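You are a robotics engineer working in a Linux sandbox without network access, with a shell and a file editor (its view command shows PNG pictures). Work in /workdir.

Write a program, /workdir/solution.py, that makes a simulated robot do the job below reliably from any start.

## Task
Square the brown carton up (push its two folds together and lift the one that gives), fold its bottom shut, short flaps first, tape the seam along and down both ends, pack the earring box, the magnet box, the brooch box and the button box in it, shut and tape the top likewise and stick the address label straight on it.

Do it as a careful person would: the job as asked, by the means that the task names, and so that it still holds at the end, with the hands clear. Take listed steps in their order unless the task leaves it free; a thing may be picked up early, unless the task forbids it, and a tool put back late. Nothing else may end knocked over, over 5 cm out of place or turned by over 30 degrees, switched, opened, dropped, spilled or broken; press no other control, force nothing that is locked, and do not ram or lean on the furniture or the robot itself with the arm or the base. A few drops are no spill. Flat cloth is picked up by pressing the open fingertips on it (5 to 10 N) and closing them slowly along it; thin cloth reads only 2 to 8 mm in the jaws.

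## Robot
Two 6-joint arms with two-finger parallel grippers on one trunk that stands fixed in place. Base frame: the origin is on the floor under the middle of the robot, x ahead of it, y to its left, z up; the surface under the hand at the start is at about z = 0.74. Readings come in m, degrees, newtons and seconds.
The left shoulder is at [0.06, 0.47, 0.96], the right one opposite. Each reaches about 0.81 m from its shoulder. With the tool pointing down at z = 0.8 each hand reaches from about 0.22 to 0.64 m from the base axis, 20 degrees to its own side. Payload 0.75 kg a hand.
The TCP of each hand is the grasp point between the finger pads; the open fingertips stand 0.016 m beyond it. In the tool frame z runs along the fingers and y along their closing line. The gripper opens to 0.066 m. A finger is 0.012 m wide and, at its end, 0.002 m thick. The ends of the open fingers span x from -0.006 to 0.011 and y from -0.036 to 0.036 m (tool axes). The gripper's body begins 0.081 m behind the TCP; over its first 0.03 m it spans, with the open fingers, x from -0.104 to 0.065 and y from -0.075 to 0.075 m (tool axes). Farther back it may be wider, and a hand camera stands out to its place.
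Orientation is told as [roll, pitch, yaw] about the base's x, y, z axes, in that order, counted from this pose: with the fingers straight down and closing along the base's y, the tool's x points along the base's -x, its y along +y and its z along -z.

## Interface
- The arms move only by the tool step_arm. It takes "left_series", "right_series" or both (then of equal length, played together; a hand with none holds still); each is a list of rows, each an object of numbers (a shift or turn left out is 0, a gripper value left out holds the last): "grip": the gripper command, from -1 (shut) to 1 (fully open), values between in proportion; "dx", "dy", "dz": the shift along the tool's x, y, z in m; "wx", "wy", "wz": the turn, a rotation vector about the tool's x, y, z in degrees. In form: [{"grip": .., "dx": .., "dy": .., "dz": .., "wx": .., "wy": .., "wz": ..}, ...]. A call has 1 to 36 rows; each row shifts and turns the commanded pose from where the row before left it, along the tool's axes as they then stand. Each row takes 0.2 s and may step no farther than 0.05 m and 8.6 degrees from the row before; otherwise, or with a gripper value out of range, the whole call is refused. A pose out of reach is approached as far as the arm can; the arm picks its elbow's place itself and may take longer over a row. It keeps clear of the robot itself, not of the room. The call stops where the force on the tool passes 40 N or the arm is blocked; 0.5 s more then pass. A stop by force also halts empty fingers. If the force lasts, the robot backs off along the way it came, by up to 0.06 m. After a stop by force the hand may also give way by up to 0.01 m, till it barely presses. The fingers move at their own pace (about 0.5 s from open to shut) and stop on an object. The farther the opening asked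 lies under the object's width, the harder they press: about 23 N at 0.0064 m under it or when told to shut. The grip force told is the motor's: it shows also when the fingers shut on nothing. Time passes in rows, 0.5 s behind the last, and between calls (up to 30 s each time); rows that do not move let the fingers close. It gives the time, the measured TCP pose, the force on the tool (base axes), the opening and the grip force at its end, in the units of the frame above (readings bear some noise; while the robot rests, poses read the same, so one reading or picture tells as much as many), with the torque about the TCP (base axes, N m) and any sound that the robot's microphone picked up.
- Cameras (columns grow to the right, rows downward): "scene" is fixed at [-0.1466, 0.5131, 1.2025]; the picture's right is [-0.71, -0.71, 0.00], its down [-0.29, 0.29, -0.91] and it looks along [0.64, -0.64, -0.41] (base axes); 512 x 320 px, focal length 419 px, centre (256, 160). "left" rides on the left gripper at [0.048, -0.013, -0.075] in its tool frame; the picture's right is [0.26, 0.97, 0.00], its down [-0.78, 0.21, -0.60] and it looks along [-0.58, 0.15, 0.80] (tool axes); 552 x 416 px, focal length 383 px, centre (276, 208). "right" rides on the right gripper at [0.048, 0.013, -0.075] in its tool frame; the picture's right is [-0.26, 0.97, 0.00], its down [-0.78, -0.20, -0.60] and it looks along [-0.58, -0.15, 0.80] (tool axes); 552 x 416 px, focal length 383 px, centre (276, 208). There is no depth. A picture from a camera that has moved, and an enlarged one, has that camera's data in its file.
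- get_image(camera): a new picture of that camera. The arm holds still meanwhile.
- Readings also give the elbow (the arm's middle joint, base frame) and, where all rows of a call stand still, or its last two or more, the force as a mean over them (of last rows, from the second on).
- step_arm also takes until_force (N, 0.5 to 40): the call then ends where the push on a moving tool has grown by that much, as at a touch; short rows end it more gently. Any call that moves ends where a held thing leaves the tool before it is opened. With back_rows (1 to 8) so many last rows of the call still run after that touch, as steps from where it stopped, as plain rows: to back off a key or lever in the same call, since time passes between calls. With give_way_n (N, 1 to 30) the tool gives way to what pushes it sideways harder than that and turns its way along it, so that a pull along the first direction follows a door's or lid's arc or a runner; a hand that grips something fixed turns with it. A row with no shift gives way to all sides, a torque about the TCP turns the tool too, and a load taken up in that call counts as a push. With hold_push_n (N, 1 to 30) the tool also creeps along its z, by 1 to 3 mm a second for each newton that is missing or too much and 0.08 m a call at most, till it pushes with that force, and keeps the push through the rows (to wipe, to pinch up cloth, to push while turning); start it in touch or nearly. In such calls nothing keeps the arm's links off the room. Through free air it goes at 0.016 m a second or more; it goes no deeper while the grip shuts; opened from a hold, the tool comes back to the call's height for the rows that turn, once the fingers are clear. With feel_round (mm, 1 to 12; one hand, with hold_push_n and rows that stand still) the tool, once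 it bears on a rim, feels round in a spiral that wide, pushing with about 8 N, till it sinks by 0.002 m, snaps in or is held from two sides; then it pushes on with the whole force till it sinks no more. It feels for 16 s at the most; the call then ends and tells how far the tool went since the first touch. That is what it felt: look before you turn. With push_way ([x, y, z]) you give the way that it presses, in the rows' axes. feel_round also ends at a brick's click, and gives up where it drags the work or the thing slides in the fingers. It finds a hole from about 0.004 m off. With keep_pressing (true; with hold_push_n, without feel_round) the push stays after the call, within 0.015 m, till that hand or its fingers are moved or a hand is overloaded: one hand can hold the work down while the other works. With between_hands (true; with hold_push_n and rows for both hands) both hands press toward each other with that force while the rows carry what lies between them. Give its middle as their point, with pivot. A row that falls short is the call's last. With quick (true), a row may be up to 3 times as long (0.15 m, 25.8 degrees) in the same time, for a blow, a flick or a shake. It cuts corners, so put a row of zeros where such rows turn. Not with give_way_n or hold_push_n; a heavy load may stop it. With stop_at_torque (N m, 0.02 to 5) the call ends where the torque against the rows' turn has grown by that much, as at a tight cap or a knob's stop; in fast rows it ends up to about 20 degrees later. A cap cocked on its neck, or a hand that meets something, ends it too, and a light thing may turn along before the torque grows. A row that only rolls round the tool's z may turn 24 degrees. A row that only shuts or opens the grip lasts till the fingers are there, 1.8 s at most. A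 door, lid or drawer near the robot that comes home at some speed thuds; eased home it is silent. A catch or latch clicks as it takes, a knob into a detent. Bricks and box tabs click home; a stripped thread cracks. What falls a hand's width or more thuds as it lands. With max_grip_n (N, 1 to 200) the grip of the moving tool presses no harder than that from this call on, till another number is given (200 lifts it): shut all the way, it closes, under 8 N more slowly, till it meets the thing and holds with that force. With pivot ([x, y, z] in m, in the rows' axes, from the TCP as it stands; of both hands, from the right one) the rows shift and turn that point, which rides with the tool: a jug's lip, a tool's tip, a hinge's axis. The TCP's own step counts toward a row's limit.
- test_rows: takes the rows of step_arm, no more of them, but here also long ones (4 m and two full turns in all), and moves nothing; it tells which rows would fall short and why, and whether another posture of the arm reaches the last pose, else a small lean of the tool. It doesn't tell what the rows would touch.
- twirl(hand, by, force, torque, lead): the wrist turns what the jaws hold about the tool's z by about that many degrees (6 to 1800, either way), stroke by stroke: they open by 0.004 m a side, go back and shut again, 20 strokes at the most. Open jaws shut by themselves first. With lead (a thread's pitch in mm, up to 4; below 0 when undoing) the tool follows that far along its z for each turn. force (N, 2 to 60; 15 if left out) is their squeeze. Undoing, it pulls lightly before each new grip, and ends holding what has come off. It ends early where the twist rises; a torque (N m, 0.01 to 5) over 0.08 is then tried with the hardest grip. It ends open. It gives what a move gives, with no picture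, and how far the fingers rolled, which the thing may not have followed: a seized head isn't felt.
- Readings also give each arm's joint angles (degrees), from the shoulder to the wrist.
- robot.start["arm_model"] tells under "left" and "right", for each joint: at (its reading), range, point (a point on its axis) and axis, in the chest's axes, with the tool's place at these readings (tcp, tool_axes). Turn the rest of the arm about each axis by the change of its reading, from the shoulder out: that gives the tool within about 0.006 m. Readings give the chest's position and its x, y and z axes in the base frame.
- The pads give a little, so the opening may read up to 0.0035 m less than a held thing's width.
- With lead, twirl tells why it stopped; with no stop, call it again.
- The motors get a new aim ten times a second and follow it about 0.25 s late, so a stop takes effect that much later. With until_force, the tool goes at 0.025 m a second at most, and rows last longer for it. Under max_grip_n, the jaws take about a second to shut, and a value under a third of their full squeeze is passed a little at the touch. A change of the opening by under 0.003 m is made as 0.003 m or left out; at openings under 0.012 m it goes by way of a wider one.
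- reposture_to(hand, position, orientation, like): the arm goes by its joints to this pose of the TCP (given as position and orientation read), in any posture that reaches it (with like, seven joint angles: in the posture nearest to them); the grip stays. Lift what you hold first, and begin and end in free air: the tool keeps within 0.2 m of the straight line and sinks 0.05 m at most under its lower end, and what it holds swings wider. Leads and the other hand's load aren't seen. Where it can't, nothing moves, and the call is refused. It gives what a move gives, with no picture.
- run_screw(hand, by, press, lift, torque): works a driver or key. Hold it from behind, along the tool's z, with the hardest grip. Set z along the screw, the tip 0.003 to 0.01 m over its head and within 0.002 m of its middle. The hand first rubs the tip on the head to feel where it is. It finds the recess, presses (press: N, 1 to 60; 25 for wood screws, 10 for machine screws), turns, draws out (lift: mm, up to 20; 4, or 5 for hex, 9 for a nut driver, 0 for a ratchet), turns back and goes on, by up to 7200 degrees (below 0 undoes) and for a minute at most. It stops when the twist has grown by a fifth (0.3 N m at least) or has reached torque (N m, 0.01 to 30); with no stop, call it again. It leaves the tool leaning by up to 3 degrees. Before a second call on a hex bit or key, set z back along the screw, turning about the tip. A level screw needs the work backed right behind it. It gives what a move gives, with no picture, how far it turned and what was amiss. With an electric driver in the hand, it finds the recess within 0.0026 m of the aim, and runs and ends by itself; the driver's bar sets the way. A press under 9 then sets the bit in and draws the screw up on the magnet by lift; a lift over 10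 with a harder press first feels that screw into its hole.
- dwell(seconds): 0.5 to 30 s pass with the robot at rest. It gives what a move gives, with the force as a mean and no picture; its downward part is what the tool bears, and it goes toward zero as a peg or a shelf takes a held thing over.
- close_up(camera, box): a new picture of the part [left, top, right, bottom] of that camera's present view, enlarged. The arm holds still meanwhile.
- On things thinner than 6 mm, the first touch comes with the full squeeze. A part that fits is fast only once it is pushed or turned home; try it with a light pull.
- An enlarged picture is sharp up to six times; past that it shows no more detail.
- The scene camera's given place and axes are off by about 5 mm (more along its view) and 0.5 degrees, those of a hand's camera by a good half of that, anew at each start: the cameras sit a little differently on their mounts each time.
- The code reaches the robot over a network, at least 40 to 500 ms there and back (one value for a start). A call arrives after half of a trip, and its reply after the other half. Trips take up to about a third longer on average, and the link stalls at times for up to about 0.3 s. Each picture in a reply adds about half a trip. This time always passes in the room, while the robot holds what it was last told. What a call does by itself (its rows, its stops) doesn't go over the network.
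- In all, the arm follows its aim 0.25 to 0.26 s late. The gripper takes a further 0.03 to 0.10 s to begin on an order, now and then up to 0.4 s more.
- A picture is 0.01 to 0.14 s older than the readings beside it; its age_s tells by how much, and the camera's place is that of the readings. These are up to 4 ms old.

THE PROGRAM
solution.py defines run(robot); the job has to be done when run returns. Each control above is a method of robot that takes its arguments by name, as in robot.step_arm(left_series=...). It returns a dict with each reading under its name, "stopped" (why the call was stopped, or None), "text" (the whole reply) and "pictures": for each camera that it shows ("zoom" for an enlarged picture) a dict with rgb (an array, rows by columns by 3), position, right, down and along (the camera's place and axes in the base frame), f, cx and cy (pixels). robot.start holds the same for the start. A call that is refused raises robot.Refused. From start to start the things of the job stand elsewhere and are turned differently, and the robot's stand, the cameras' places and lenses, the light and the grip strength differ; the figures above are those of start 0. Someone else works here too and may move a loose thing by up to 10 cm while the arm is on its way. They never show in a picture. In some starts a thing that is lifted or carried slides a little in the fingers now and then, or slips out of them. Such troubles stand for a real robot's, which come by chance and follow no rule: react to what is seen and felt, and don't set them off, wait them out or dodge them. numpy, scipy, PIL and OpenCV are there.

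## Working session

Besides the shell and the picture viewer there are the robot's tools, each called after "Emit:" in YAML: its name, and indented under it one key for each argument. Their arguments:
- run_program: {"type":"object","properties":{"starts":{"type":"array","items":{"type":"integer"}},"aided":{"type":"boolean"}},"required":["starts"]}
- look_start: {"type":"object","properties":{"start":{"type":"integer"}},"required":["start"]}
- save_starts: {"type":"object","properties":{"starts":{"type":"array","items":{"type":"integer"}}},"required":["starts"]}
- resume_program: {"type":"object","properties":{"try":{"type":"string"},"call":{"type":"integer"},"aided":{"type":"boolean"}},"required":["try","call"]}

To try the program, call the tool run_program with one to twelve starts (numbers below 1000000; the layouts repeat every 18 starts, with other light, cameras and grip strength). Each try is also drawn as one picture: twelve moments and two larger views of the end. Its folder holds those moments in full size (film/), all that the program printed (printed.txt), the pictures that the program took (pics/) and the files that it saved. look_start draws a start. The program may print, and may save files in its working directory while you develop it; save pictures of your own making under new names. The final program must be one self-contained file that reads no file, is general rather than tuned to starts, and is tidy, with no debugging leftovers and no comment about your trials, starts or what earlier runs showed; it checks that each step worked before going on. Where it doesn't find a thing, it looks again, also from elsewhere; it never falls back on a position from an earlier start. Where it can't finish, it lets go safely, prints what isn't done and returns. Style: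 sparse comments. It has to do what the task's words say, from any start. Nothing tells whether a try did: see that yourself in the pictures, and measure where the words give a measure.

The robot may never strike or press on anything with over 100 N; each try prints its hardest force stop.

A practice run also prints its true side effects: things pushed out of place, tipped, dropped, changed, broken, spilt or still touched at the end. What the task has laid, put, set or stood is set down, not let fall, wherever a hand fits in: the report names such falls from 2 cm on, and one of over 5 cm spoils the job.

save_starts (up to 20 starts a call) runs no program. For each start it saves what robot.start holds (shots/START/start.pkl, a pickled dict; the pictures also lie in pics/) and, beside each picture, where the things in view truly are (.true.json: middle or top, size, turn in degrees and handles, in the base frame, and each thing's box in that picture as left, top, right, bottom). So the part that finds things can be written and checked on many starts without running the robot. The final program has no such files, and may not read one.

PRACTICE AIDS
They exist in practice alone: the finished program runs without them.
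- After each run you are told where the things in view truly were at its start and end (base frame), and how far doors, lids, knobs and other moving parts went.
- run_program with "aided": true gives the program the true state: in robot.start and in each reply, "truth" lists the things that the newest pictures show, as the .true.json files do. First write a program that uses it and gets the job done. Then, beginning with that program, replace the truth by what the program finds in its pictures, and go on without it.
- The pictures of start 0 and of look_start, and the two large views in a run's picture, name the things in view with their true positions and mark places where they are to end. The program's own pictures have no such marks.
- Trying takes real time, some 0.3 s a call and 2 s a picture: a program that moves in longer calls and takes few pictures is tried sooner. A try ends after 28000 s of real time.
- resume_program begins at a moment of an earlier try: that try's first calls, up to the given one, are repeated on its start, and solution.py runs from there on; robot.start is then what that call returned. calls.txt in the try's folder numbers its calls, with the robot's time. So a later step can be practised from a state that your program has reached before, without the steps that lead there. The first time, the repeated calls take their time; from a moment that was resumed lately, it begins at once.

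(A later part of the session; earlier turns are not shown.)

View /workdir/tmp/m.png

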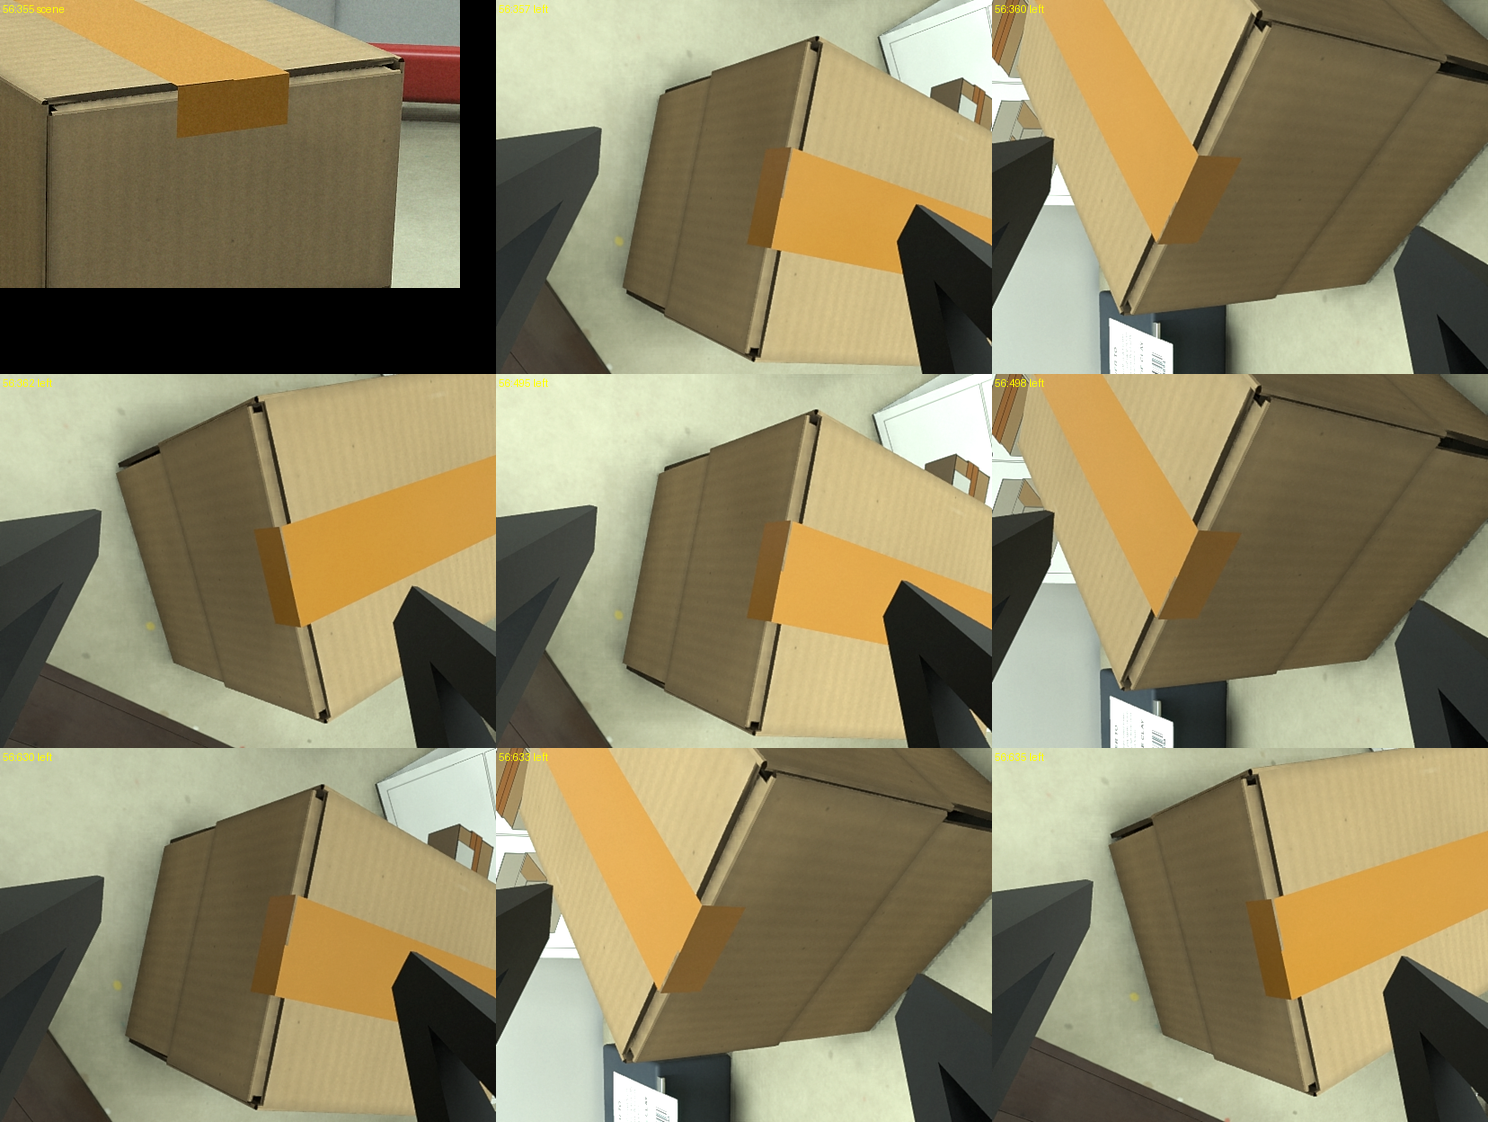

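```bash
cd /workdir && grep -n "GUN\b\|GUN =\|ROLLER\|GUN_GRIP" src/1*.py src/2*.py src/3*.py | head -20; sed -n '/^GUN =/,/^$/p' src/13_things.py; sed -n '/^class Gun/,/^class /p' src/13_things.py; grep -v WHY runs/090_start69/log.txt | grep -A16 "TROUBLE 70" | cut -c1-200
```

```text
src/13_things.py:168:GUN = [((-0.153, -0.028, -0.015), (-0.023, -0.0085, 0.015), 'red'), ((0.085, -0.062, -0.029), (0.153, -0.015, 0.029)),
src/13_things.py:171:ROLLER, ROLLER_RADIUS = vec(0.14, -0.049, 0), 0.0125
src/13_things.py:172:GUN_GRIP = Pose((-0.0525, -0.019, -0.0065), spin(1, -53) @ spin(2, 180) @ DOWN)
src/13_things.py:179:        super().__init__(pose, GUN)
GUN = [((-0.153, -0.028, -0.015), (-0.023, -0.0085, 0.015), 'red'), ((0.085, -0.062, -0.029), (0.153, -0.015, 0.029)),
       ((-0.037, -0.037, -0.029), (0.08, 0.022, -0.026))
       ] + [((-0.0164, -0.0015, -0.025), (0.0896, 0.0195, 0.025), 'orange', yaw) for yaw in np.arange(0, 180, 22.5)]
ROLLER, ROLLER_RADIUS = vec(0.14, -0.049, 0), 0.0125
GUN_GRIP = Pose((-0.0525, -0.019, -0.0065), spin(1, -53) @ spin(2, 180) @ DOWN)

class Gun(Thing):
    """The frame has x from the handle to the head, and z up as the gun lies ready."""

    def __init__(self, pose):
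        super().__init__(pose, GUN)

    def tumbles(self):
        """Flat, on its back, on either edge, and leaning on something."""
        rests = (0, 0), (180, 5), (-90, 21.5), (90, 6.5), (-55, 12), (-125, 15), (0, 22), (0, -22), (180, 25), (180, -22)
        return [self.at(Pose(self.pose.p, spin(1, -pitch) @ spin(0, roll))).on(TABLE) for roll, pitch in rests]


class Box(Thing):
TROUBLE 70 clear TypeError("'NoneType' object is not subscriptable")
      at clear_boxes > park > put_by > set_down
lf.put_by(hand)
    ~~~~~~~~~~~^^^^^^
  File "m.py", line 1774, in put_by
    self.set_down(hand, [((0.33 - y) * 3 + abs(x - self.edge) * 0.3, x, y)
    ~~~~~~~~~~~~~^^^^^^^^^^^^^^^^^^^^^^^^^^^^^^^^^^^^^^^^^^^^^^^^^^^^^^^^^
                         for x, y in product(self.edge + np.arange(0.027, 0.3, 0.015), np.arange(0.2, 0.331, 0.016))],
                         ^^^^^^^^^^^^^^^^^^^^^^^^^^^^^^^^^^^^^^^^^^^^^^^^^^^^^^^^^^^^^^^^^^^^^^^^^^^^^^^^^^^^^^^^^^^^^
                  {'later': self.open_carton()})
                  ^^^^^^^^^^^^^^^^^^^^^^^^^^^^^^
  File "m.py", line 1761, in set_down
    above, on = way(*self.enter(way, options, f'put the {name} aside', None, ['table', 'beyond'], instead, enough=0.3))[hand]
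                ~~~~~~~~~~~~~~~~~~~~~~~~~~~~~~~~~~~~~~~~~~~~~~~~~~~~~~~~~~~~~~~~~~~~~~~~~~~~~~~~~~~~~~~~~~~~~~~~~~~~~~~^^^^^^
TypeError: 'NoneType' object is not subscriptable

MARK trouble1_69 call 70 090_start69
```

```bash
cd /workdir && cat src/40_job.py
```

```text
# ---------------------------------------------------------------- the job

TIP = vec(0.003, 0, 0.016)


def with_point(R, point, at):
    """The tool pose with axes R that puts its own point at the given place."""
    return Pose(at - R @ point, R)


class Job(Seer):
    def __init__(self, robot):
        super().__init__(robot)
        self.steadied = self.unrolling = False
        self.stacks, self.failures = {1: 0.0, -1: 0.0}, 0

    @property
    def carton(self):
        return self.things['carton']

    def reach(self, name, way, options, what, gap=None, touch=(), instead=dict, **more):
        """Brings the hands to the start of the best way and looks again, till the thing is where it was planned for."""
        self.review()
        for attempt in range(4):
            choices = self.enter(way, options, what, gap, (name, *touch), instead(), **more)
            ways = self.unmoved(name) and way(*choices)
            if ways:
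                self.move(**{h: poses[0] for h, poses in ways.items()}, rest=1)
                self.settle(*ways)
                return choices
            self.follow(name)
        raise Trouble(f'the {name} does not stay in place')

    def along(self, ways, part, **options):
        return self.move(**{h: poses[part] for h, poses in ways.items()}, **options)

    def room_for(self, *placings, name='carton'):
        """The gap round these placings; the leaflet gives way a little, and the label's overhang counts as thick."""
        things = self.things | {'leaflet': self.things['leaflet'].at(self.things['leaflet'].pose + 0.003 * X),
                                'overhang': Thing(self.things['feeder'].label, [((0, -0.038, -0.02), (0.08, 0.038, 0))])}
        others = Solid([b for other, t in things.items() if other not in (name, 'table') for b in t.blocks()])
        return others.distance(np.vstack([thing.outline() for thing in placings])).min()

    # ------------------------------------------------------------ moving the carton

    @staticmethod
    def clasp(carton, arm, roll, slant, swing):
        """The fingertips bear on an end wall, so that the wrist has room for a quarter turn."""
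        R = spin(0, swing - (roll + carton.roll) / 2) @ spin(1, arm.side * (slant - 90)) @ spin(2, 90 - 90 * arm.side) @ DOWN
        return [carton.middle @ with_point(R, TIP * [-1, 1, 1], vec(-arm.side * (Carton.END + out), 0, -0.022 * (roll == -180)))
                for out in (0.025, -0.007)]

    @staticmethod
    def cage(carton, arm, diagonal, lean, azimuth, flip):
        """The open fingers have an upright edge of the carton between them."""
        out = vec(-arm.side, diagonal * arm.side, 0)
        toward = spin(2, heading(out) + azimuth * diagonal) @ Y
        R = turn(lean * toward) @ spin(2, heading(out) + flip) @ DOWN
        tips = np.array([[(x, y, 0.016) for x in (-0.004, 0.01)] for y in (-0.033, 0.033)]) @ R.T
        inmost = (tips * out).min(1).max(0)
        on = carton.lid @ Pose(out * (vec(Carton.END, Carton.SIDE, 0) - inmost) - Z * (0.018 + tips[..., 2].max()), R)
        hand = np.delete(arm.hand(0.066), [17, 18, 21, 22], 0)
        if (Solid(carton.blocks()).distance(on @ hand[:, :3]) - hand[:, 3] * np.where(np.arange(len(hand)) < 17, 1.2, 0.5)).min() > 0:
            return [on + carton.lid.R @ out * 0.022, on]

    def carry_plan(self, get_carton, places, roll):
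        """Way and options for both hands to roll the carton by a quarter turn, or to slide it."""
        rolling = roll != get_carton().roll

        @cache
        def route(carton, place):
            stops = [carton.resting(*s) for s in np.linspace((*carton.middle.p[:2], carton.yaw, carton.roll), (*place, roll), 9)]
            poses = [s.middle + 0.015 * rolling * Z for s in stops] + [stops[-1].middle - 0.003 * rolling * Z]
            return [pose @ stops[0].middle.inv for pose in poses] if self.room_for(*stops[1:]) > min(0.01, self.room_for(carton)) else None

        @cache
        def holds(carton, grip):
            return [(self.clasp if rolling else self.cage)(carton, arm, *grip) for arm in self.arms.values()]

        def way(place, grip):
            moves, both = route(get_carton(), place), holds(get_carton(), grip)
            if moves and all(both):
                return {hand: [off, on] + [move @ on for move in moves] + [moves[-1] @ off] for hand, (off, on) in zip(HANDS, both)}

        grips = ([(abs(swing) / 150 + (slant - 10) / 60, (roll, slant, swing)) for slant in (10, 16) for swing in (0, -15, 15)]
                 if rolling else [(abs(grip[1] - 32) / 200 + abs(grip[2] - 30) / 200, grip)
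                                  for grip in product((1, -1), (20, 32, 44, 56), (15, 30, 40), (0, 180))])
        return way, [(cost + more, tuple(place), grip) for cost, *place in places for more, grip in grips]

    def carry(self, places, roll):
        way, options = self.carry_plan(lambda: self.carton, places, roll)
        place, grip = self.reach('carton', way, options, 'move the carton', 0.066, instead=lambda: {'carton': None})
        ways, before = way(place, grip), self.carton
        self.along(ways, np.s_[1:2], step=0.008, rest=1)
        self.along(ways, np.s_[2:-1], step=0.014, twist=4, rest=2)
        self.along(ways, np.s_[-1:], step=0.008, rest=1)
        self.things['carton'] = before.resting(*place, roll)
        self.observe('carton', [before.resting(*place, before.roll)])

    def can_carry(self, carton, places, roll, least):
        return self.choose(*self.carry_plan(lambda: carton, places, roll), 0.066, ['carton'], {'carton': None}, enough=0, least=least)

    def bring(self, roll, places, near=0.015):
        """Carries the carton till it stands at one of the places (cost, x, y, yaw), rolled as asked."""
        for attempt in range(7):
            carton = self.carton
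            if carton.roll == roll and any(norm(carton.middle.p[:2] - (x, y)) < near and abs(carton.yaw - yaw) < 350 * near
                                           for cost, x, y, yaw in places if cost < 0.1 + attempt):
                return
            square_on = abs(carton.yaw + 90) < 30 or carton.roll == 90
            to = carton.roll + int(np.clip(roll - carton.roll, -90, 90)) * square_on
            if self.can_carry(carton, places, to, 0.15 * (attempt < 2 and carton.roll == 90)):
                self.carry(places, to)
            elif carton.roll % 180 == 0:
                self.carry([(cost + abs(y - carton.middle.p[1]), x, y, yaw) for y in (-0.08, -0.03) for cost, x, y, yaw in self.bench(y)], carton.roll)
            else:
                self.draw_near(places, to)
        raise Trouble('the carton cannot be brought into place')

    def draw_near(self, places, roll):
        """One hand drags the lying carton to where both can take it."""
        carton = self.carton
        shifts = sorted(np.array(list(product(np.arange(-0.1, 0.07, 0.02), np.arange(-0.09, 0.16, 0.03), [0]))), key=norm)
        for least, shift in product((0.4, 0.1), shifts):
            there = carton.at(carton.pose + shift)
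            if (norm(shift) > 0.01 and there.middle.p[0] > self.edge + 0.08 and self.drag_way(0, shift)
                    and self.can_carry(there, places[:1] + places[9:10], roll, least)):
                return self.drag(shift)
        raise Trouble('there is no room to take the carton')

    def bench(self, y=-0.03):
        return [(abs(dx) * 5 + abs(dy) * 3 + abs(turned) / 100, self.depth + dx, y + dy, turned - 88)
                for dx, dy, turned in product((0, -0.02, 0.02), (0, -0.025, 0.025), (0, 10))]

    # ------------------------------------------------------------ flaps

    def short_flaps(self, most):
        def tip(arm, side, aside, angle, off):
            lid, a, lean = self.carton.lid, np.radians(angle), np.interp(angle, (90, 135, 170), (30, 15, -3))
            R = spin(1, -arm.side * lean) @ spin(0, 15 * side) @ spin(2, 90 * side) @ DOWN
            u = 0.1065 - 0.04 * np.sin(a) + off * np.cos(a)
            return lid @ with_point(R, TIP, vec(-arm.side * u, side * aside, 0.04 * np.cos(a) + off * np.sin(a) - 0.0045))

        def way(side, aside):
            first = min(self.carton.upper[1::2].min() - 10, 60)
            steps = [(first, 0.02)] + [(a, 0.004) for a in np.linspace(first, most, 14)] + [(a, 0.008) for a in np.linspace(most, 60, 8)]
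            return {h: [tip(arm, side, aside, *step) for step in steps] for h, arm in self.arms.items()}

        options = [(abs(aside - 0.025) * 10, side, aside) for side in (1, -1) for aside in (0.025, 0.015)]
        ways = way(*self.reach('carton', way, options, 'fold the short flaps', 0.0,
                               instead=lambda: {'carton': self.carton.folded(1, most)}))
        self.along(ways, np.s_[1:15], step=0.012, rest=1)
        self.call('dwell', seconds=4)
        self.along(ways, np.s_[15:], step=0.015, rest=1)
        self.things['carton'] = self.carton.folded(1, most - 70)
        self.observe('carton', angles=self.carton.upper_index[1::2])

    def long_flaps(self, to):
        """Folds both long flaps to that angle, below 0 outward; spread ones are raised by their edges, between open jaws."""
        face, gap = np.sign(to), 0.04 * (0 < to < 90)

        def tips(arm, side, lean, apart):
            first, R = self.carton.long_flap(side * arm.side), spin(1, -arm.side * lean) @ spin(2, 90 - 90 * arm.side) @ DOWN
            steps = [(first, 0.018)] + [(a, 0.004) for a in np.linspace(first, to, 10)] + [(to, -0.006)]
            for angle, off in steps + [(a, 0.01) for a in np.linspace(to, to - face * 50, 4)]:
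                sin, cos, off = np.sin(np.radians(angle)), np.cos(np.radians(angle)), face * off
                if gap:
                    v, z = 0.0785 - gap / 2 - sin * (0.076 if sin < 0 else 0.058) + off, 0.056 * cos
                else:
                    v, z = 0.0765 - 0.06 * sin + (off + face * 0.006) * cos, 0.06 * cos + off * sin
                yield self.carton.lid @ with_point(R, vec(0.009, 0, 0.016), vec(-arm.side * apart, side * arm.side * v, z))

        def way(*choices):
            ways = {hand: list(tips(arm, *choices)) for hand, arm in self.arms.items()}
            return {hand: [poses[0] + 0.03 * Z] + poses + [poses[-1] + 0.03 * Z] for hand, poses in ways.items()}

        options = [(abs(lean - 42) / 60 + (apart - 0.04) * 10, side, lean, apart)
                   for side, lean, apart in product((1, -1), (42, 34, 50), (0.04, 0.055))]
        ways = way(*self.reach('carton', way, options, 'fold the long flaps', gap,
                               instead=lambda: {'carton': self.carton.folded(0, to)}))
        self.along(ways, np.s_[1:13], step=0.01, rest=1)
        self.call('dwell', seconds=4)
        self.along(ways, np.s_[13:], step=0.012, rest=1)
        self.things['carton'] = self.carton.folded(0, to - face * 40)
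        self.observe('carton', angles=self.carton.upper_index[::2])

    def shut(self, places):
        for most in (160, 166, 172):
            if self.carton.upper[1::2].min() < 82:
                if self.carton.upper[::2].max() > 15:
                    self.long_flaps(-60)
                self.bring(self.carton.roll, places, near=0.03)
                self.short_flaps(most)
            if self.carton.upper[1::2].min() > 82:
                if self.carton.upper[::2].min() < -12:
                    self.long_flaps(35)
                self.long_flaps(90)
                if self.carton.upper[::2].min() > 30:
                    return
        raise Trouble('the flaps do not fold')

    # ------------------------------------------------------------ boxes

    @staticmethod
    def box_way(get_box, hand):
        def way(turned, askew, tilt, sway, off):
            box = get_box()
            pose = (box.pose @ Pose(0 * Z, spin(2, turned)) @ Pose((off, 0, max(box.size[2] - 0.008, 0.022)), spin(2, askew))
                    @ Pose(0 * Z, spin(0, sway) @ spin(1, -tilt) @ DOWN))
            return {hand: [pose - 0.04 * pose.R[:, 2] + 0.02 * Z, pose, pose + 0.04 * Z]}
        return way

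    @staticmethod
    def box_grips(box, packing=False):
        length = box.size[0]
        ways = product(range(0, 360, 90 if length < 0.055 else 180), *(((0,), (22, 26), (0,), (0,)) if packing else
                       ((0, 15, -15), (22, 10, 0, 35, -15, 46, -30, -42), (0, 13, -13), (0, length / 2 - 0.017, 0.017 - length / 2))))
        return [(abs(tilt - 22) / 300 + abs(sway) / 60 + abs(askew) / 60 + 0.12 * bool(off), turned, askew, tilt, sway, off)
                for turned, askew, tilt, sway, off in ways]

    def can_take(self, box, hand, packing=False, least=0.1):
        instead = {box.name: box} | ({'carton': self.open_carton()} if packing else {})
        return self.choose(self.box_way(lambda: box, hand), self.box_grips(box, packing), 0.066, [box.name, 'table', 'beyond'], instead,
                           enough=0, least=least)

    def take_box(self, name, hand, packing=False):
        way = self.box_way(lambda: self.things[name], hand)
        for attempt in range(4):
            grip = self.reach(name, way, self.box_grips(self.things[name], packing), f'pick the {name} up', 0.066, ['table', 'beyond'])
            (_, on, above), box = way(*grip)[hand], self.things[name]
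            self.move(**{hand: on}, step=0.012, rest=1)
            if abs(self.grip(hand, 0, rest=4, max_grip_n=14) - box.size[1]) < 0.006:
                self.hold(hand, name, box)
                self.move(**{hand: above}, step=0.015, rest=1)
                if self.holds(hand):
                    return
            self.let_go(hand, 0.066)
            self.move(**{hand: above}, step=0.015, rest=1)
            self.observe(name)
        raise Trouble(f'the {name} cannot be picked up')

    def holds(self, hand):
        return self.arms[hand].gap > 0.012

    def let_go(self, hand, gap):
        arm = self.arms[hand]
        if arm.load:
            self.things[arm.load[0]] = self.known(arm.load[0])
        arm.load, arm.held, arm.weight = None, np.zeros((0, 4)), 0.0
        self.grip(hand, gap, rest=2)

    def box_grip(self, hand):
        """The tool in the frame of the box it holds, that frame turned so that x runs across the jaws."""
        grip = self.arms[hand].load[1].pose.inv
        return Pose(0 * Z, spin(2, -90 * round((heading(grip.R[:, 1]) - 90) / 90))) @ grip

    def set_down(self, hand, places, instead=None):
        """Sets the held box down at one of the places (cost, x, y), if possible so that the left hand can take it up well."""
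        self.check_grip(self.arms[hand].load[0])
        name, box = self.arms[hand].load
        others = [t for other, t in {**self.things, **(instead or {})}.items() if other not in ('table', 'beyond')]
        solid = Solid([b for t in others for b in t.blocks()]
                      + [Block(t.pose, (-0.014, -0.047, 0), (0.014, 0.047, 0.02)) for t in others if isinstance(t, Box)])
        outline, grip = box.at(Pose(0 * Z)).blocks()[0].points(0.015), self.box_grip(hand)

        def way(x, y, yaw, ready):
            place = flat(x, y, yaw)
            points, poses = place @ outline, [place @ grip + Z * up for up in (0.05, 0.0005)]
            if (points[:, 0].min() > self.edge and points[:, 1].max() < 0.355 and solid.distance(points).min() > 0.008
                    and (not ready or self.can_take(box.at(place), 'left', hand == 'left', 0.35))):
                return {hand: poses}

        options = [(cost + 0.03 * (yaw % 90 > 0) + 0.2 * (norm(self.known(name).pose.p[:2] - (x, y)) < 0.02) + 0.4 * (not ready), x, y, yaw, ready)
                   for cost, x, y in places for yaw, ready in product(range(0, 360, 30), (True, False))]
        above, on = way(*self.enter(way, options, f'put the {name} aside', None, ['table', 'beyond'], instead, enough=0.3))[hand]
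        self.settle(hand)
        self.move(**{hand: on}, step=0.01, rest=2)
        self.let_go(hand, 0.066)
        self.move(**{hand: above}, step=0.015, rest=1)
        self.observe(name)

    def put_by(self, hand):
        """The right hand puts its box within the left one's reach, the left hand out of the carton's way."""
        if hand == 'right':
            self.set_down(hand, [(np.hypot(x - 0.34, y - 0.02) * 3, x, y)
                                 for x, y in product(np.arange(0.29, 0.48, 0.02), np.arange(-0.08, 0.12, 0.02))])
        else:
            self.set_down(hand, [((0.33 - y) * 3 + abs(x - self.edge) * 0.3, x, y)
                                 for x, y in product(self.edge + np.arange(0.027, 0.3, 0.015), np.arange(0.2, 0.331, 0.016))],
                          {'later': self.open_carton()})

    def park(self, name):
        box = self.things[name]
        for hand in ('right', 'left')[bool(self.can_take(box, 'left') or not self.can_take(box, 'right')):]:
            self.take_box(name, hand)
            self.put_by(hand)

    def pack(self, name):
        """Sets the box on the lower of two stacks, which stand in the middle to leave the short flaps room."""
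        if not self.can_take(self.things[name], 'left', packing=True):
            self.park(name)
        self.take_box(name, 'left', packing=True)
        length, width, height = self.left.load[1].size
        side, under = min(self.stacks.items(), key=lambda stack: stack[1])

        def way(short):
            floor = self.carton.lid - Z * (2 * Carton.LID - Carton.BOARD - under - short)
            place = floor @ Pose(Y * side * (Carton.WIDE / 2 - length / 2 - 0.003), spin(2, side * 90))
            inward = floor.R[:, 1] * -side
            return {'left': [place @ self.box_grip('left') + inward * a + Z * up for a, up in
                             ((0.012, 0.16 - under), (0.012, 0.1 - under), (0.006, 0.07 - under), (0, 0.03), (0, -0.002))]}

        options = [(short * 10, short) for short in (0, 0.004, 0.008)]
        self.reach('carton', way, options, f'pack the {name}', touch=[*BOXES, 'table'], enough=0)
        self.check_grip(name)
        poses = way(*self.enter(way, options, f'pack the {name}', touch=[*BOXES, 'carton', 'table'], enough=0))['left']
        self.move(left=poses[1:], step=0.01, rest=2)
        self.let_go('left', width + 0.008)
        self.move(left=[poses[-1] + 0.03 * Z] + poses[-3::-1], step=0.015, rest=1)
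        if self.find_box(name):
            self.stacks[side] += height

    def find_box(self, name):
        """Strikes the box off if it is in the carton, and tells so; else finds it outside."""
        if self.carton.roll != -180 or not self.contains(name):
            self.observe(name)
            if (np.abs(self.carton.lid.inv @ self.things[name].pose.p + Carton.LID * Z) > (0.09, 0.06, Carton.LID)).any():
                return False
        return bool(self.things.pop(name))
```

```bash
cd /workdir && grep -v "WHY put" runs/090_start70/log.txt | sed -n '/== turn/,$p' | cut -c1-260 | head -110
```

```text
== turn 317 605.5 15:29
#318 move the carton: [(0.425, -0.03, -88), (1, 32, 30, 0)] {l: (24, 25), r: (26, 44)} 0s
   unm #321-323 carton [415,-139,864] yaw -43 roll -0 [89,90,90,90,90,1,-2,0,0] d2 a0.86/117 s1.1 err [0,0,0] 0.2  0s
   obs #330-332 carton [423,-30,864] yaw -87 roll -0 [90,90,90,90,90,1,0,0,1] d6 a0.92/113 s1.5 err [0,0,0] -0.1  0s
#333 move the carton: [(0.425, -0.03, -88), (-90, 16, 0)] {l: (17, 19), r: (16, 27)} 0s
   TEXT 336 ["right hand out of reach, approached as far as the arm can: row 18 (row 18: the arm can't take that pose from this posture; short by 0.005 m and 4.0 degrees)"]
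   unm #340-342 carton [423,-31,862] yaw -86 roll -0 [89,90,90,90,90,2,0,0,1] d2 a0.81/59 s1.1 err [-1,-1,-1] -0.0  0s
   obs #347-349 carton [430,-32,818] yaw -88 roll -90 [90,90,90,90,90,2,0,1,1] d4 a0.77/56 s1.4 err [-2,0,0] 0.3  0s
#350 move the carton: [(0.425, -0.03, -88), (-180, 16, -15)] {l: (13, 9), r: (13, 9)} 2s
   unm #353-355 carton [432,-32,818] yaw -88 roll -90 [89,90,90,90,90,-1,0,1,1] d3 a0.89/67 s1.2 err [1,-1,0] 0.2  0s
   obs #360-366 carton [420,-32,789] yaw -87 roll 180 [90,90,90,90,90,-1,1,2,1] d8 a0.81/138 s1.1 err [-1,0,-2] 0.4  2s
MARK turn_70 call 366 090_start70
== fill 366 702.2 15:35
#367 move the carton: [(0.385, 0.03, -84), (-1, 44, 40, 180)] {l: (37, 16), r: (21, 24)} 2s
   unm #370-372 carton [420,-32,788] yaw -88 roll 180 [90,90,90,90,90,-2,2,2,2] d2 a0.88/127 s1.2 err [0,0,-2] 0.1  0s
   obs #378-380 carton [385,29,789] yaw -87 roll -180 [90,90,90,90,90,0,2,1,3] d7 a0.85/111 s1.5 err [0,-1,-2] -0.1  0s
#381 fold the long flaps: [1, 34, 0.04] {l: (23, 9), r: (22, 9)} 0s
   unm #386-388 carton [385,28,789] yaw -86 roll -180 [89,90,90,90,90,1,2,3,3] d3 a0.83/115 s1.6 err [0,-1,-2] 0.1  0s
   obs #395-397 carton [382,27,791] yaw -88 roll 180 [89,90,90,90,90,-40,4,-41,0] d11 a0.86/188 s1.4 err [-1,1,0] -0.1  1s
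#398 pick the earring box up: [90, 0, 22, 0, 0] {l: (30, 12)} 0s
   unm #402-404 earring box [369,328,739] yaw 0 d0 a0.92/49 s1.1 err [2,0,-2] 0.6 0s
#410 pack the earring box: [0] {l: (15, 3)} 0s
   unm #413-414 carton [383,26,791] yaw -88 roll -180 [89,90,90,90,90,-40,3,-40,0] d2 a0.82/149 s1.2 err [0,0,0] -0.2  0s
   che #416-417 earring box [417,27,904] yaw -88 d2 a0.92/45 s1.2 err [0,0,0] 0s
#417 pack the earring box: [0] {l: (15, 8)} 0s
   contains('earring box',) -> True #428
#429 pick the magnet box up: [180, 0, 26, 0, 0] {l: (42, 27)} 0s
   unm #432-434 magnet box [332,213,740] yaw 98 d1 a0.94/62 s1.3 err [0,0,-1] 0.5 0s
  WHY pack the magnet box (0, 0) left m -7 [-49  62  16 -23 117 121] q5 88 (7, 'carton', 12, '8/10') | m -13 [ -49   62   16  157 -117  -59] q5 88 (7, 'carton', 12, '8/10')
  WHY pack the magnet box (0.04, 0.004) left m -12 [-49  64  12 -24 119 120] q5 89 (7, 'carton', 12, '8/10') | m -16 [ -49   64   12  156 -119  -60] q5 89 (7, 'carton', 12, '8/10')
  WHY pack the magnet box (0.08, 0.008) left m -12 [-49  64  12 -24 119 120] q5 89 (7, 'carton', 12, '9/10') | m -16 [ -49   64   12  156 -119  -60] q5 89 (7, 'carton', 12, '9/10')
TROUBLE 440 fill Trouble('no way to pack the magnet box')
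      at fill > pack > reach > enter
MARK trouble1_70 call 440 090_start70
   obs #442-446 carton [384,27,791] yaw -87 roll 180 [90,90,90,90,90,-40,1,-39,2] d3 a0.87/262 s1.5 err [0,0,0] 0.0  5s
   che #447-448 magnet box [334,211,781] yaw 98 d3 a0.89/33 s1.6 err [-1,-1,-1] 0s
#448 put the magnet box aside: [0.37, 0.296, 60, True] {l: (22, 12)} 4s
   obs #454-456 magnet box [367,295,739] yaw -120 d2 a0.94/58 s1.3 err [1,-1,-2] 0.7 0s
== fill 456 874.6 15:45
#457 pick the magnet box up: [180, 0, 22, 0, 0] {l: (16, 14)} 0s
   unm #459-461 magnet box [367,295,739] yaw -120 d0 a0.94/65 s1.0 err [1,-1,-2] 0.6 0s
#467 pack the magnet box: [0] {l: (6, 10)} 0s
   path left 0.023 FAILED ends [25. 10.]
   unm #471-472 carton [384,27,791] yaw -87 roll 180 [90,90,90,90,90,-40,1,-39,2] d0 a0.04/95 s1.9 err [89,78,0] 4.3  0s
   MOVED?
   obs #473-482 carton [295,-51,791] yaw -92 roll -180 [90,90,90,90,90,-40,1,-41,-3] d98 a0.79/302 s1.3 err [0,1,0] 0.1  8s
   follow('carton',) -> None #482
  WHY pack the magnet box (0, 0) left m -12 [-61  68  12 -20 111 115] q5 87 (11, 'carton', 12, '8/10') | m -12 [ -61   68   12  160 -111  -65] q5 87 (11, 'carton', 12, '8/10')
  WHY pack the magnet box (0.04, 0.004) left m -12 [-61  64  12 -21 114 113] q5 88 (11, 'carton', 12, '9/10') | m -12 [ -61   64   12  159 -114  -67] q5 88 (11, 'carton', 12, '9/10')
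  WHY pack the magnet box (0.08, 0.008) left m -12 [-61  66  12 -20 113 114] q5 88 (11, 'carton', 12, '9/10') | m -12 [ -61   66   12  160 -113  -66] q5 88 (11, 'carton', 12, '9/10')
TROUBLE 482 fill Trouble('no way to pack the magnet box')
      at fill > pack > reach > enter
MARK trouble2_70 call 482 090_start70
   obs #485-490 carton [295,-51,791] yaw -92 roll -180 [90,90,90,90,90,-40,2,-41,-3] d1 a0.74/232 s1.4 err [0,0,0] -0.1  5s
   che #491-492 magnet box [363,26,893] yaw 2 d32 a0.88/31 s1.8 err [-1,1,1] 0s
#492 put the magnet box aside: [0.37, 0.296, 60, True] {l: (37, 12)} 3s
   STOP 493 stopped in row 17 (left hand): the held thing left the tool; the commanded pose is now the measured one
   TEXT 493 ['heard: thud']
TROUBLE 493 put_by Trouble('a move stopped short: stopped in row 17 (left hand): the held thing left the tool; the commanded pose is now the measured one')
      at put_by > set_down > enter > travel > play
MARK trouble3_70 call 493 090_start70
== fill 493 968.5 15:52
  WHY move the carton (0.141, (0.425, -0.03, -88), (1, 56, 30, 0)) left m 14 [-23  53  71 -65  64 -35] q5 53 (-28, 'feeder', 25, '11/15') | m 10 [-36  40 100 101 -53 160] q5 53 (-28, 'feeder', 25, '11/15')
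  WHY move the carton (0.141, (0.425, -0.03, -88), (1, 56, 30, 0)) right m 9 [ 53  19 159 159  54  31] q5 41 (-53, 'robot', 25, '0/15') | m 15 [  53   19  159  -21  -54 -149] q5 41 (-53, 'robot', 25, '0/15')
  WHY move the carton (0.141, (0.425, -0.03, -88), (-1, 56, 30, 0)) left m 6 [ -63   23  141 -162   41  -36] q5 34 (-53, 'robot', 25, '0/15') | m 26 [-63  23 141  18 -41 144] q5 34 (-53, 'robot', 25, '0/15')
  WHY move the carton (0.141, (0.425, -0.03, -88), (-1, 56, 30, 0)) right m 13 [17 53 70 61 72 31] q5 56 (31, 'leaflet', 25, '14/15') | m -3 [  24   32  117 -101  -56 -173] q5 56 (31, 'leaflet', 25, '14/15')
  WHY move the carton (0.148, (0.425, -0.08, -88), (1, 56, 30, 0)) left m 10 [-28  57  62 -64  63 -42] q5 53 (-28, 'feeder', 25, '14/15') | m 10 [-28  57  62 116 -63 138] q5 53 (-28, 'feeder', 25, '14/15')
  WHY move the carton (0.148, (0.425, -0.08, -88), (1, 56, 30, 0)) right m 9 [ 53  19 159 159  54  31] q5 45 (-53, 'robot', 25, '0/15') | m 15 [  53   19  159  -21  -54 -149] q5 45 (-53, 'robot', 25, '0/15')
TROUBLE 494 fill Trouble('no way to move the carton')
      at fill > bring > carry > reach > enter
   obs #497-501 carton [294,-50,792] yaw -92 roll 180 [89,90,90,90,90,-39,0,-41,0] d4 a0.85/281 s1.1 err [0,1,1] -0.1  5s
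   che #502-503 magnet box [376,100,982] yaw 47 d0 a0.00/32 s8.0 err [43,-22,240] 0s
#503 put the magnet box aside: [0.37, 0.296, 60, True] {l: (37, 12)} 3s
   obs #511-516 magnet box [331,114,739] yaw 161 d237 a0.95/80 s1.7 err [1,-2,-1] 0.1 TILT 180 1s
== fill 516 1017.9 15:54
  WHY move the carton (0.149, (0.425, -0.08, -88), (1, 56, 30, 0)) left m 10 [-28  57  62 -64  63 -42] q5 53 (-27, 'feeder', 25, '14/15') | m 10 [-28  57  62 116 -63 138] q5 53 (-27, 'feeder', 25, '14/15')
  WHY move the carton (0.149, (0.425, -0.08, -88), (1, 56, 30, 0)) right m 9 [ 53  19 159 159  54  31] q5 45 (-52, 'robot', 25, '0/15') | m 15 [  53   19  159  -21  -54 -149] q5 45 (-52, 'robot', 25, '0/15')
  WHY move the carton (0.149, (0.425, -0.08, -88), (-1, 56, 30, 0)) left m 6 [ -63   23  141 -163   41  -36] q5 28 (-52, 'robot', 25, '0/15') | m 26 [-63  23 141  17 -41 144] q5 28 (-52, 'robot', 25, '0/15')
  WHY move the carton (0.149, (0.425, -0.08, -88), (-1, 56, 30, 0)) right m 16 [12 51 75 59 75 27] q5 56 (33, 'leaflet', 25, '14/15') | m -3 [  24   32  117 -101  -56 -172] q5 56 (33, 'leaflet', 25, '14/15')
  WHY move the carton (0.199, (0.425, -0.08, -88), (1, 56, 40, 0)) left m 15 [-29  52  73 -72  52 -29] q5 45 (-24, 'feeder', 25, '14/15') | m -5 [-38  36 108  88 -45 175] q5 45 (-24, 'feeder', 25, '14/15')
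  WHY move the carton (0.199, (0.425, -0.08, -88), (1, 56, 40, 0)) right m 18 [ 44  20 156 139  53  43] q5 48 (-48, 'robot', 25, '0/15') | m 18 [  44   20  156  -41  -53 -137] q5 48 (-48, 'robot', 25, '0/15')
TROUBLE 517 fill Trouble('no way to move the carton')
      at fill > bring > carry > reach > enter
   obs #520-523 carton [294,-50,792] yaw -92 roll -180 [89,90,90,90,90,-40,1,-41,-1] d2 a0.83/500 s1.1 err [-1,2,1] 0.0  5s
== fill 523 1035.4 15:55
  WHY move the carton (0.150, (0.425, -0.08, -88), (1, 56, 30, 0)) left m 10 [-28  57  62 -64  63 -42] q5 53 (-27, 'feeder', 25, '14/15') | m 10 [-36  39 100 101 -53 160] q5 53 (-27, 'feeder', 25, '14/15')
  WHY move the carton (0.150, (0.425, -0.08, -88), (1, 56, 30, 0)) right m 9 [ 53  19 159 159  54  31] q5 45 (-52, 'robot', 25, '0/15') | m 15 [  53   19  159  -21  -54 -149] q5 45 (-52, 'robot', 25, '0/15')
  WHY move the carton (0.150, (0.425, -0.08, -88), (-1, 56, 30, 0)) left m 6 [ -63   23  141 -163   41  -36] q5 28 (-52, 'robot', 25, '0/15') | m 26 [-63  23 141  17 -41 144] q5 28 (-52, 'robot', 25, '0/15')
  WHY move the carton (0.150, (0.425, -0.08, -88), (-1, 56, 30, 0)) right m 16 [12 51 75 59 75 27] q5 56 (33, 'leaflet', 25, '14/15') | m -3 [  24   32  117 -101  -56 -172] q5 56 (33, 'leaflet', 25, '14/15')
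  WHY move the carton (0.200, (0.425, -0.08, -88), (1, 56, 40, 0)) left m 15 [-29  52  73 -72  52 -29] q5 45 (-23, 'feeder', 25, '14/15') | m -5 [-38  36 108  88 -45 175] q5 45 (-23, 'feeder', 25, '14/15')
  WHY move the carton (0.200, (0.425, -0.08, -88), (1, 56, 40, 0)) right m 18 [ 44  20 156 139  53  43] q5 48 (-48, 'robot', 25, '1/15') | m 18 [  44   20  156  -41  -53 -137] q5 48 (-48, 'robot', 25, '1/15')
TROUBLE 524 fill Trouble('no way to move the carton')
      at fill > bring > carry > reach > enter
   obs #526-529 carton [294,-50,792] yaw -92 roll -180 [89,90,90,90,90,-40,1,-41,-1] d1 a0.83/499 s1.1 err [-1,2,1] 0.0  5s
UNDONE ['pack the boxes', 'fold the top shut', 'tape the top', 'stick the label on'] 530 1055.7 15:56 cpu 128
```

```bash
cd /workdir && cat src/14_plan.py
```

```text
# ---------------------------------------------------------------- planning

class Room:
    """What one arm has to keep clear of; only its fingers and their load may meet what it is to touch."""

    def __init__(self, rig, hand, touch=(), instead=None, beside=None):
        self.arm = rig.arms[hand]
        blocks = {name: thing.blocks() for name, thing in {**rig.things, **(instead or {})}.items() if thing}
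        self.everything = Solid([b for group in blocks.values() for b in group])
        self.untouchable = Solid([b for name, group in blocks.items() if name not in touch for b in group])
        other = rig.arms[HANDS[1 - HANDS.index(hand)]]
        beside = [other.q] if beside is None else beside
        self.others = [[np.concatenate(part) for part in zip(*(other.body(q - offset) for q in beside))] for offset in (0, other.offset)]
        self.trunk = Solid(blocks['robot'])

    def clearance(self, qs, gap=None):
        centres, radii = self.arm.body(np.atleast_2d(qs), gap)
        gaps = [solid.distance(centres[:, part].reshape(-1, 3)).reshape(len(centres), -1) - radii[part]
                for solid, part in ((self.everything, np.s_[:27]), (self.untouchable, np.s_[27:]))]
        gaps.append(between((centres[:, :7], radii[:7]), (centres[:, 12:], radii[12:])))
        # The robot guards itself by its readings, so those need room as well.
        read = self.arm.body(np.atleast_2d(qs) - self.arm.offset, gap)[0]
        gaps.append(self.trunk.distance(read[:, 7:27].reshape(-1, 3)).reshape(len(read), -1) - radii[7:27] + 0.004)
        gaps += [between((mine, radii), other) - 0.008 for mine, other in zip((centres, read), self.others) if other]
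        return np.hstack(gaps).min(1)

    def rate(self, poses, gap=None):
        """The better wrist posture for a way through the poses, as (score, joint angles); below 0 it can't be done."""
        best = -9.0, None
        for q in self.arm.postures(poses[0]):
            if self.arm.margin(q) < 0:
                continue
            qs = self.arm.track(poses, q)
            slack = min(self.arm.margin(qs) / 12, (self.arm.bend(qs).min() - 10) / 15, 1)
            if slack > max(best[0], 0) - 0.3:
                slack = min(slack, self.clearance(qs, gap).min() / 0.02)
                if slack > 0:
                    slack *= 1 - np.abs(q - self.arm.q).sum() / 4000
            if slack > best[0]:
                best = slack, qs
        return best

    def path(self, start, goal, margin, run_up, attempts, lean=0.2):
        """Corners of a joint space path that keeps the margin, but near its ends only what these have."""
        arm, rng = self.arm, np.random.default_rng(0)
        ends = np.array([start, goal])
        given = self.clearance(ends) - 0.002
        least = arm.uprightness(ends).min() - lean

        def free(a, b):
            qs = np.linspace(a, b, int(np.abs(b - a) @ arm.SWEEP / 0.015) + 2)
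            way = np.abs(qs[:, None] - ends) @ arm.SWEEP
            need = np.minimum(given + 0.08 * way, np.maximum(given, 0.006) + 0.08 * np.maximum(way - run_up, 0)).min(1, initial=margin)
            return (all((self.clearance(qs[k::4]) >= need[k::4]).all() for k in range(min(4, len(qs))))
                    and arm.uprightness(qs).min() > least)

        def trace(tree, k):
            return [] if k is None else trace(tree, tree[k][1]) + [tree[k][0]]

        def grow(tree, to, reach):
            k = int((np.abs(np.array([node[0] for node in tree]) - to) @ arm.SWEEP).argmin())
            share = min(1.0, reach / (np.abs(to - tree[k][0]) @ arm.SWEEP + 1e-9))
            q = tree[k][0] + (to - tree[k][0]) * share
            if free(tree[k][0], q):
                tree.append((q, k))
                return q

        if free(start, goal):
            return [start, goal]
        trees = [(start, None)], [(goal, None)]
        for attempt in range(attempts):
            mine, theirs = trees[attempt % 2], trees[1 - attempt % 2]
            if attempt < 16 or attempt % 6 < 2:
                near = mine[rng.integers(len(mine))][0]
                pose = arm.forward(near)
                to = arm.inverse(pose + rng.uniform(0.03, 0.1) * unit(Z - rng.random() * pose.R[:, 2] + rng.normal(size=3) * min(attempt / 60, 0.6)), near)
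            else:
                spread = vec(15, 20, 20, 20, 20, 20) * rng.uniform(0.2, 1.5 + attempt / 300)
                to = start + (goal - start) * rng.integers(3) / 2 + rng.normal(size=6) * spread - vec(0, 10, 0, 0, 0, 0)
            q = grow(mine, np.clip(to, arm.LOW + vec(8, 60, 30, 8, 8, 8), arm.HIGH - 8), rng.choice([0.08, 0.25, 1.0]))
            if q is not None and grow(theirs, q, 9.0) is not None:
                corners = trace(trees[0], len(trees[0]) - 1) + trace(trees[1], len(trees[1]) - 1)[-2::-1]
                for _ in range(40):
                    i, j = sorted(rng.integers(len(corners) - 1, size=2))
                    a, b = (corners[k] + (corners[k + 1] - corners[k]) * rng.random() for k in (i, j))
                    if i < j and len(corners) - (j - i) < 6 and free(a, b):
                        corners[i + 1:j + 1] = a, b
                    k = rng.integers(len(corners))
                    if 0 < k < len(corners) - 1 and free(corners[k - 1], corners[k + 1]):
                        del corners[k]
                return corners


def between(a, b):
    """For each sphere of a, the gap to the nearest sphere of b."""
    squares = (b[0] ** 2).sum(-1)[..., None] + (a[0] ** 2).sum(-1)[..., None, :] - 2 * b[0] @ np.swapaxes(a[0], -1, -2)
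    return (np.sqrt(np.abs(squares)) - b[1][:, None]).min(-2) - a[1]


def each(value, hand):
    return value.get(hand) if isinstance(value, dict) else value


class Mover(Rig):
    """Adds moves that keep clear of the known things."""

    def __init__(self, robot):
        super().__init__(robot)
        self.things = fixtures(self)

    def travel(self, hand, q, gap=None):
        arm, room = self.arms[hand], Room(self, hand)
        pace = 0.024 if arm.load else 0.035
        if gap is not None and abs(gap - arm.gap) > 0.003:
            for where in (arm.q, q, self.home(hand)):
                spare = [room.clearance(where, g)[0] for g in np.linspace(arm.gap, gap, 4)]
                if min(spare) > min(0.012, max(spare)) - 0.002:
                    break
            self.travel(hand, where)
            self.grip(hand, gap)
        # Now and then the arm strays from a way that passes through the straight wrist.
        for attempt in range(4):
            with suppress(Strayed):
                return None if np.array_equal(q, arm.q) else self.play({hand: self.route(room, q, pace)}, rest=1)
        raise Trouble(f'the {hand} arm does not follow its way')

    @staticmethod
    def route(room, q, pace):
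        arm, track = room.arm, []
        searches = (0.025, 0, 200), (0.023, 0.2, 1000), (0.01, 0.2, 3000), (0.02, 0.2, 1000, 2)
        corners = next(filter(None, (room.path(arm.q, q, *search) for search in searches)), None)
        if corners is None:
            raise Trouble(f'no free way for the {arm.name} arm')
        arm.bias = np.zeros(6)
        for a, b in zip(corners, corners[1:]):
            tips = arm.body(np.linspace(a, b, 9))[0][:, 10:]
            length = np.linalg.norm(np.diff(tips, axis=0), axis=2).max(1).sum()
            track += list(np.linspace(a, b, int(max(length / pace, np.abs(b - a).max() / (200 * pace))) + 2)[1:]) + [b]
        return track

    def choose(self, way, options, gap=None, touch=(), instead=None, beside=(), enough=0.85, least=0.0):
        """The best of the options (cost, *choices), for which way gives each hand's poses; as (choices, joint tracks)."""
        rooms, best = {}, (least, None)
        for cost, *choices in sorted(options, key=lambda option: option[0]):
            if best[1] and best[0] > enough * (1 - cost):
                break
            score, tracks, ways = 1 - cost, {}, way(*choices)
            for hand, poses in (ways or {}).items():
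                if hand not in rooms:
                    rooms[hand] = Room(self, hand, touch, instead, beside)
                slack, tracks[hand] = rooms[hand].rate(poses, each(gap, hand))
                score = min(score, slack * (1 - cost))
                if score <= best[0]:
                    break
            if ways and score > best[0]:
                best = score, (choices, tracks)
        return best[1]

    def enter(self, way, options, what, gap=None, touch=(), instead=None, beside=(), enough=0.85):
        """Goes to the first poses of the best option and gives its choices; the other arm makes room unless it works beside."""
        chosen = self.choose(way, options, gap, touch, instead, beside, enough)
        if chosen is None:
            raise Trouble(f'no way to {what}')
        choices, tracks = chosen
        for hand, other in (HANDS, HANDS[::-1]):
            if other in tracks and not len(beside):
                needed = tracks[other][:1] if hand in tracks else tracks[other]
                centres, radii = self.arms[other].body(needed)
                if between((centres, radii), self.arms[hand].body(self.arms[hand].q)).min() < 0.04:
                    self.withdraw(hand)
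        for hand, qs in tracks.items():
            self.travel(hand, qs[0], each(gap, hand))
        return choices

    def home(self, hand):
        arm = self.arms[hand]
        return min(arm.postures(Pose((0.3, 0.36 * arm.side, 1.02), rpy(0, -25, 0))), key=lambda q: norm(q - arm.q))

    def withdraw(self, hand):
        self.travel(hand, self.home(hand))
```

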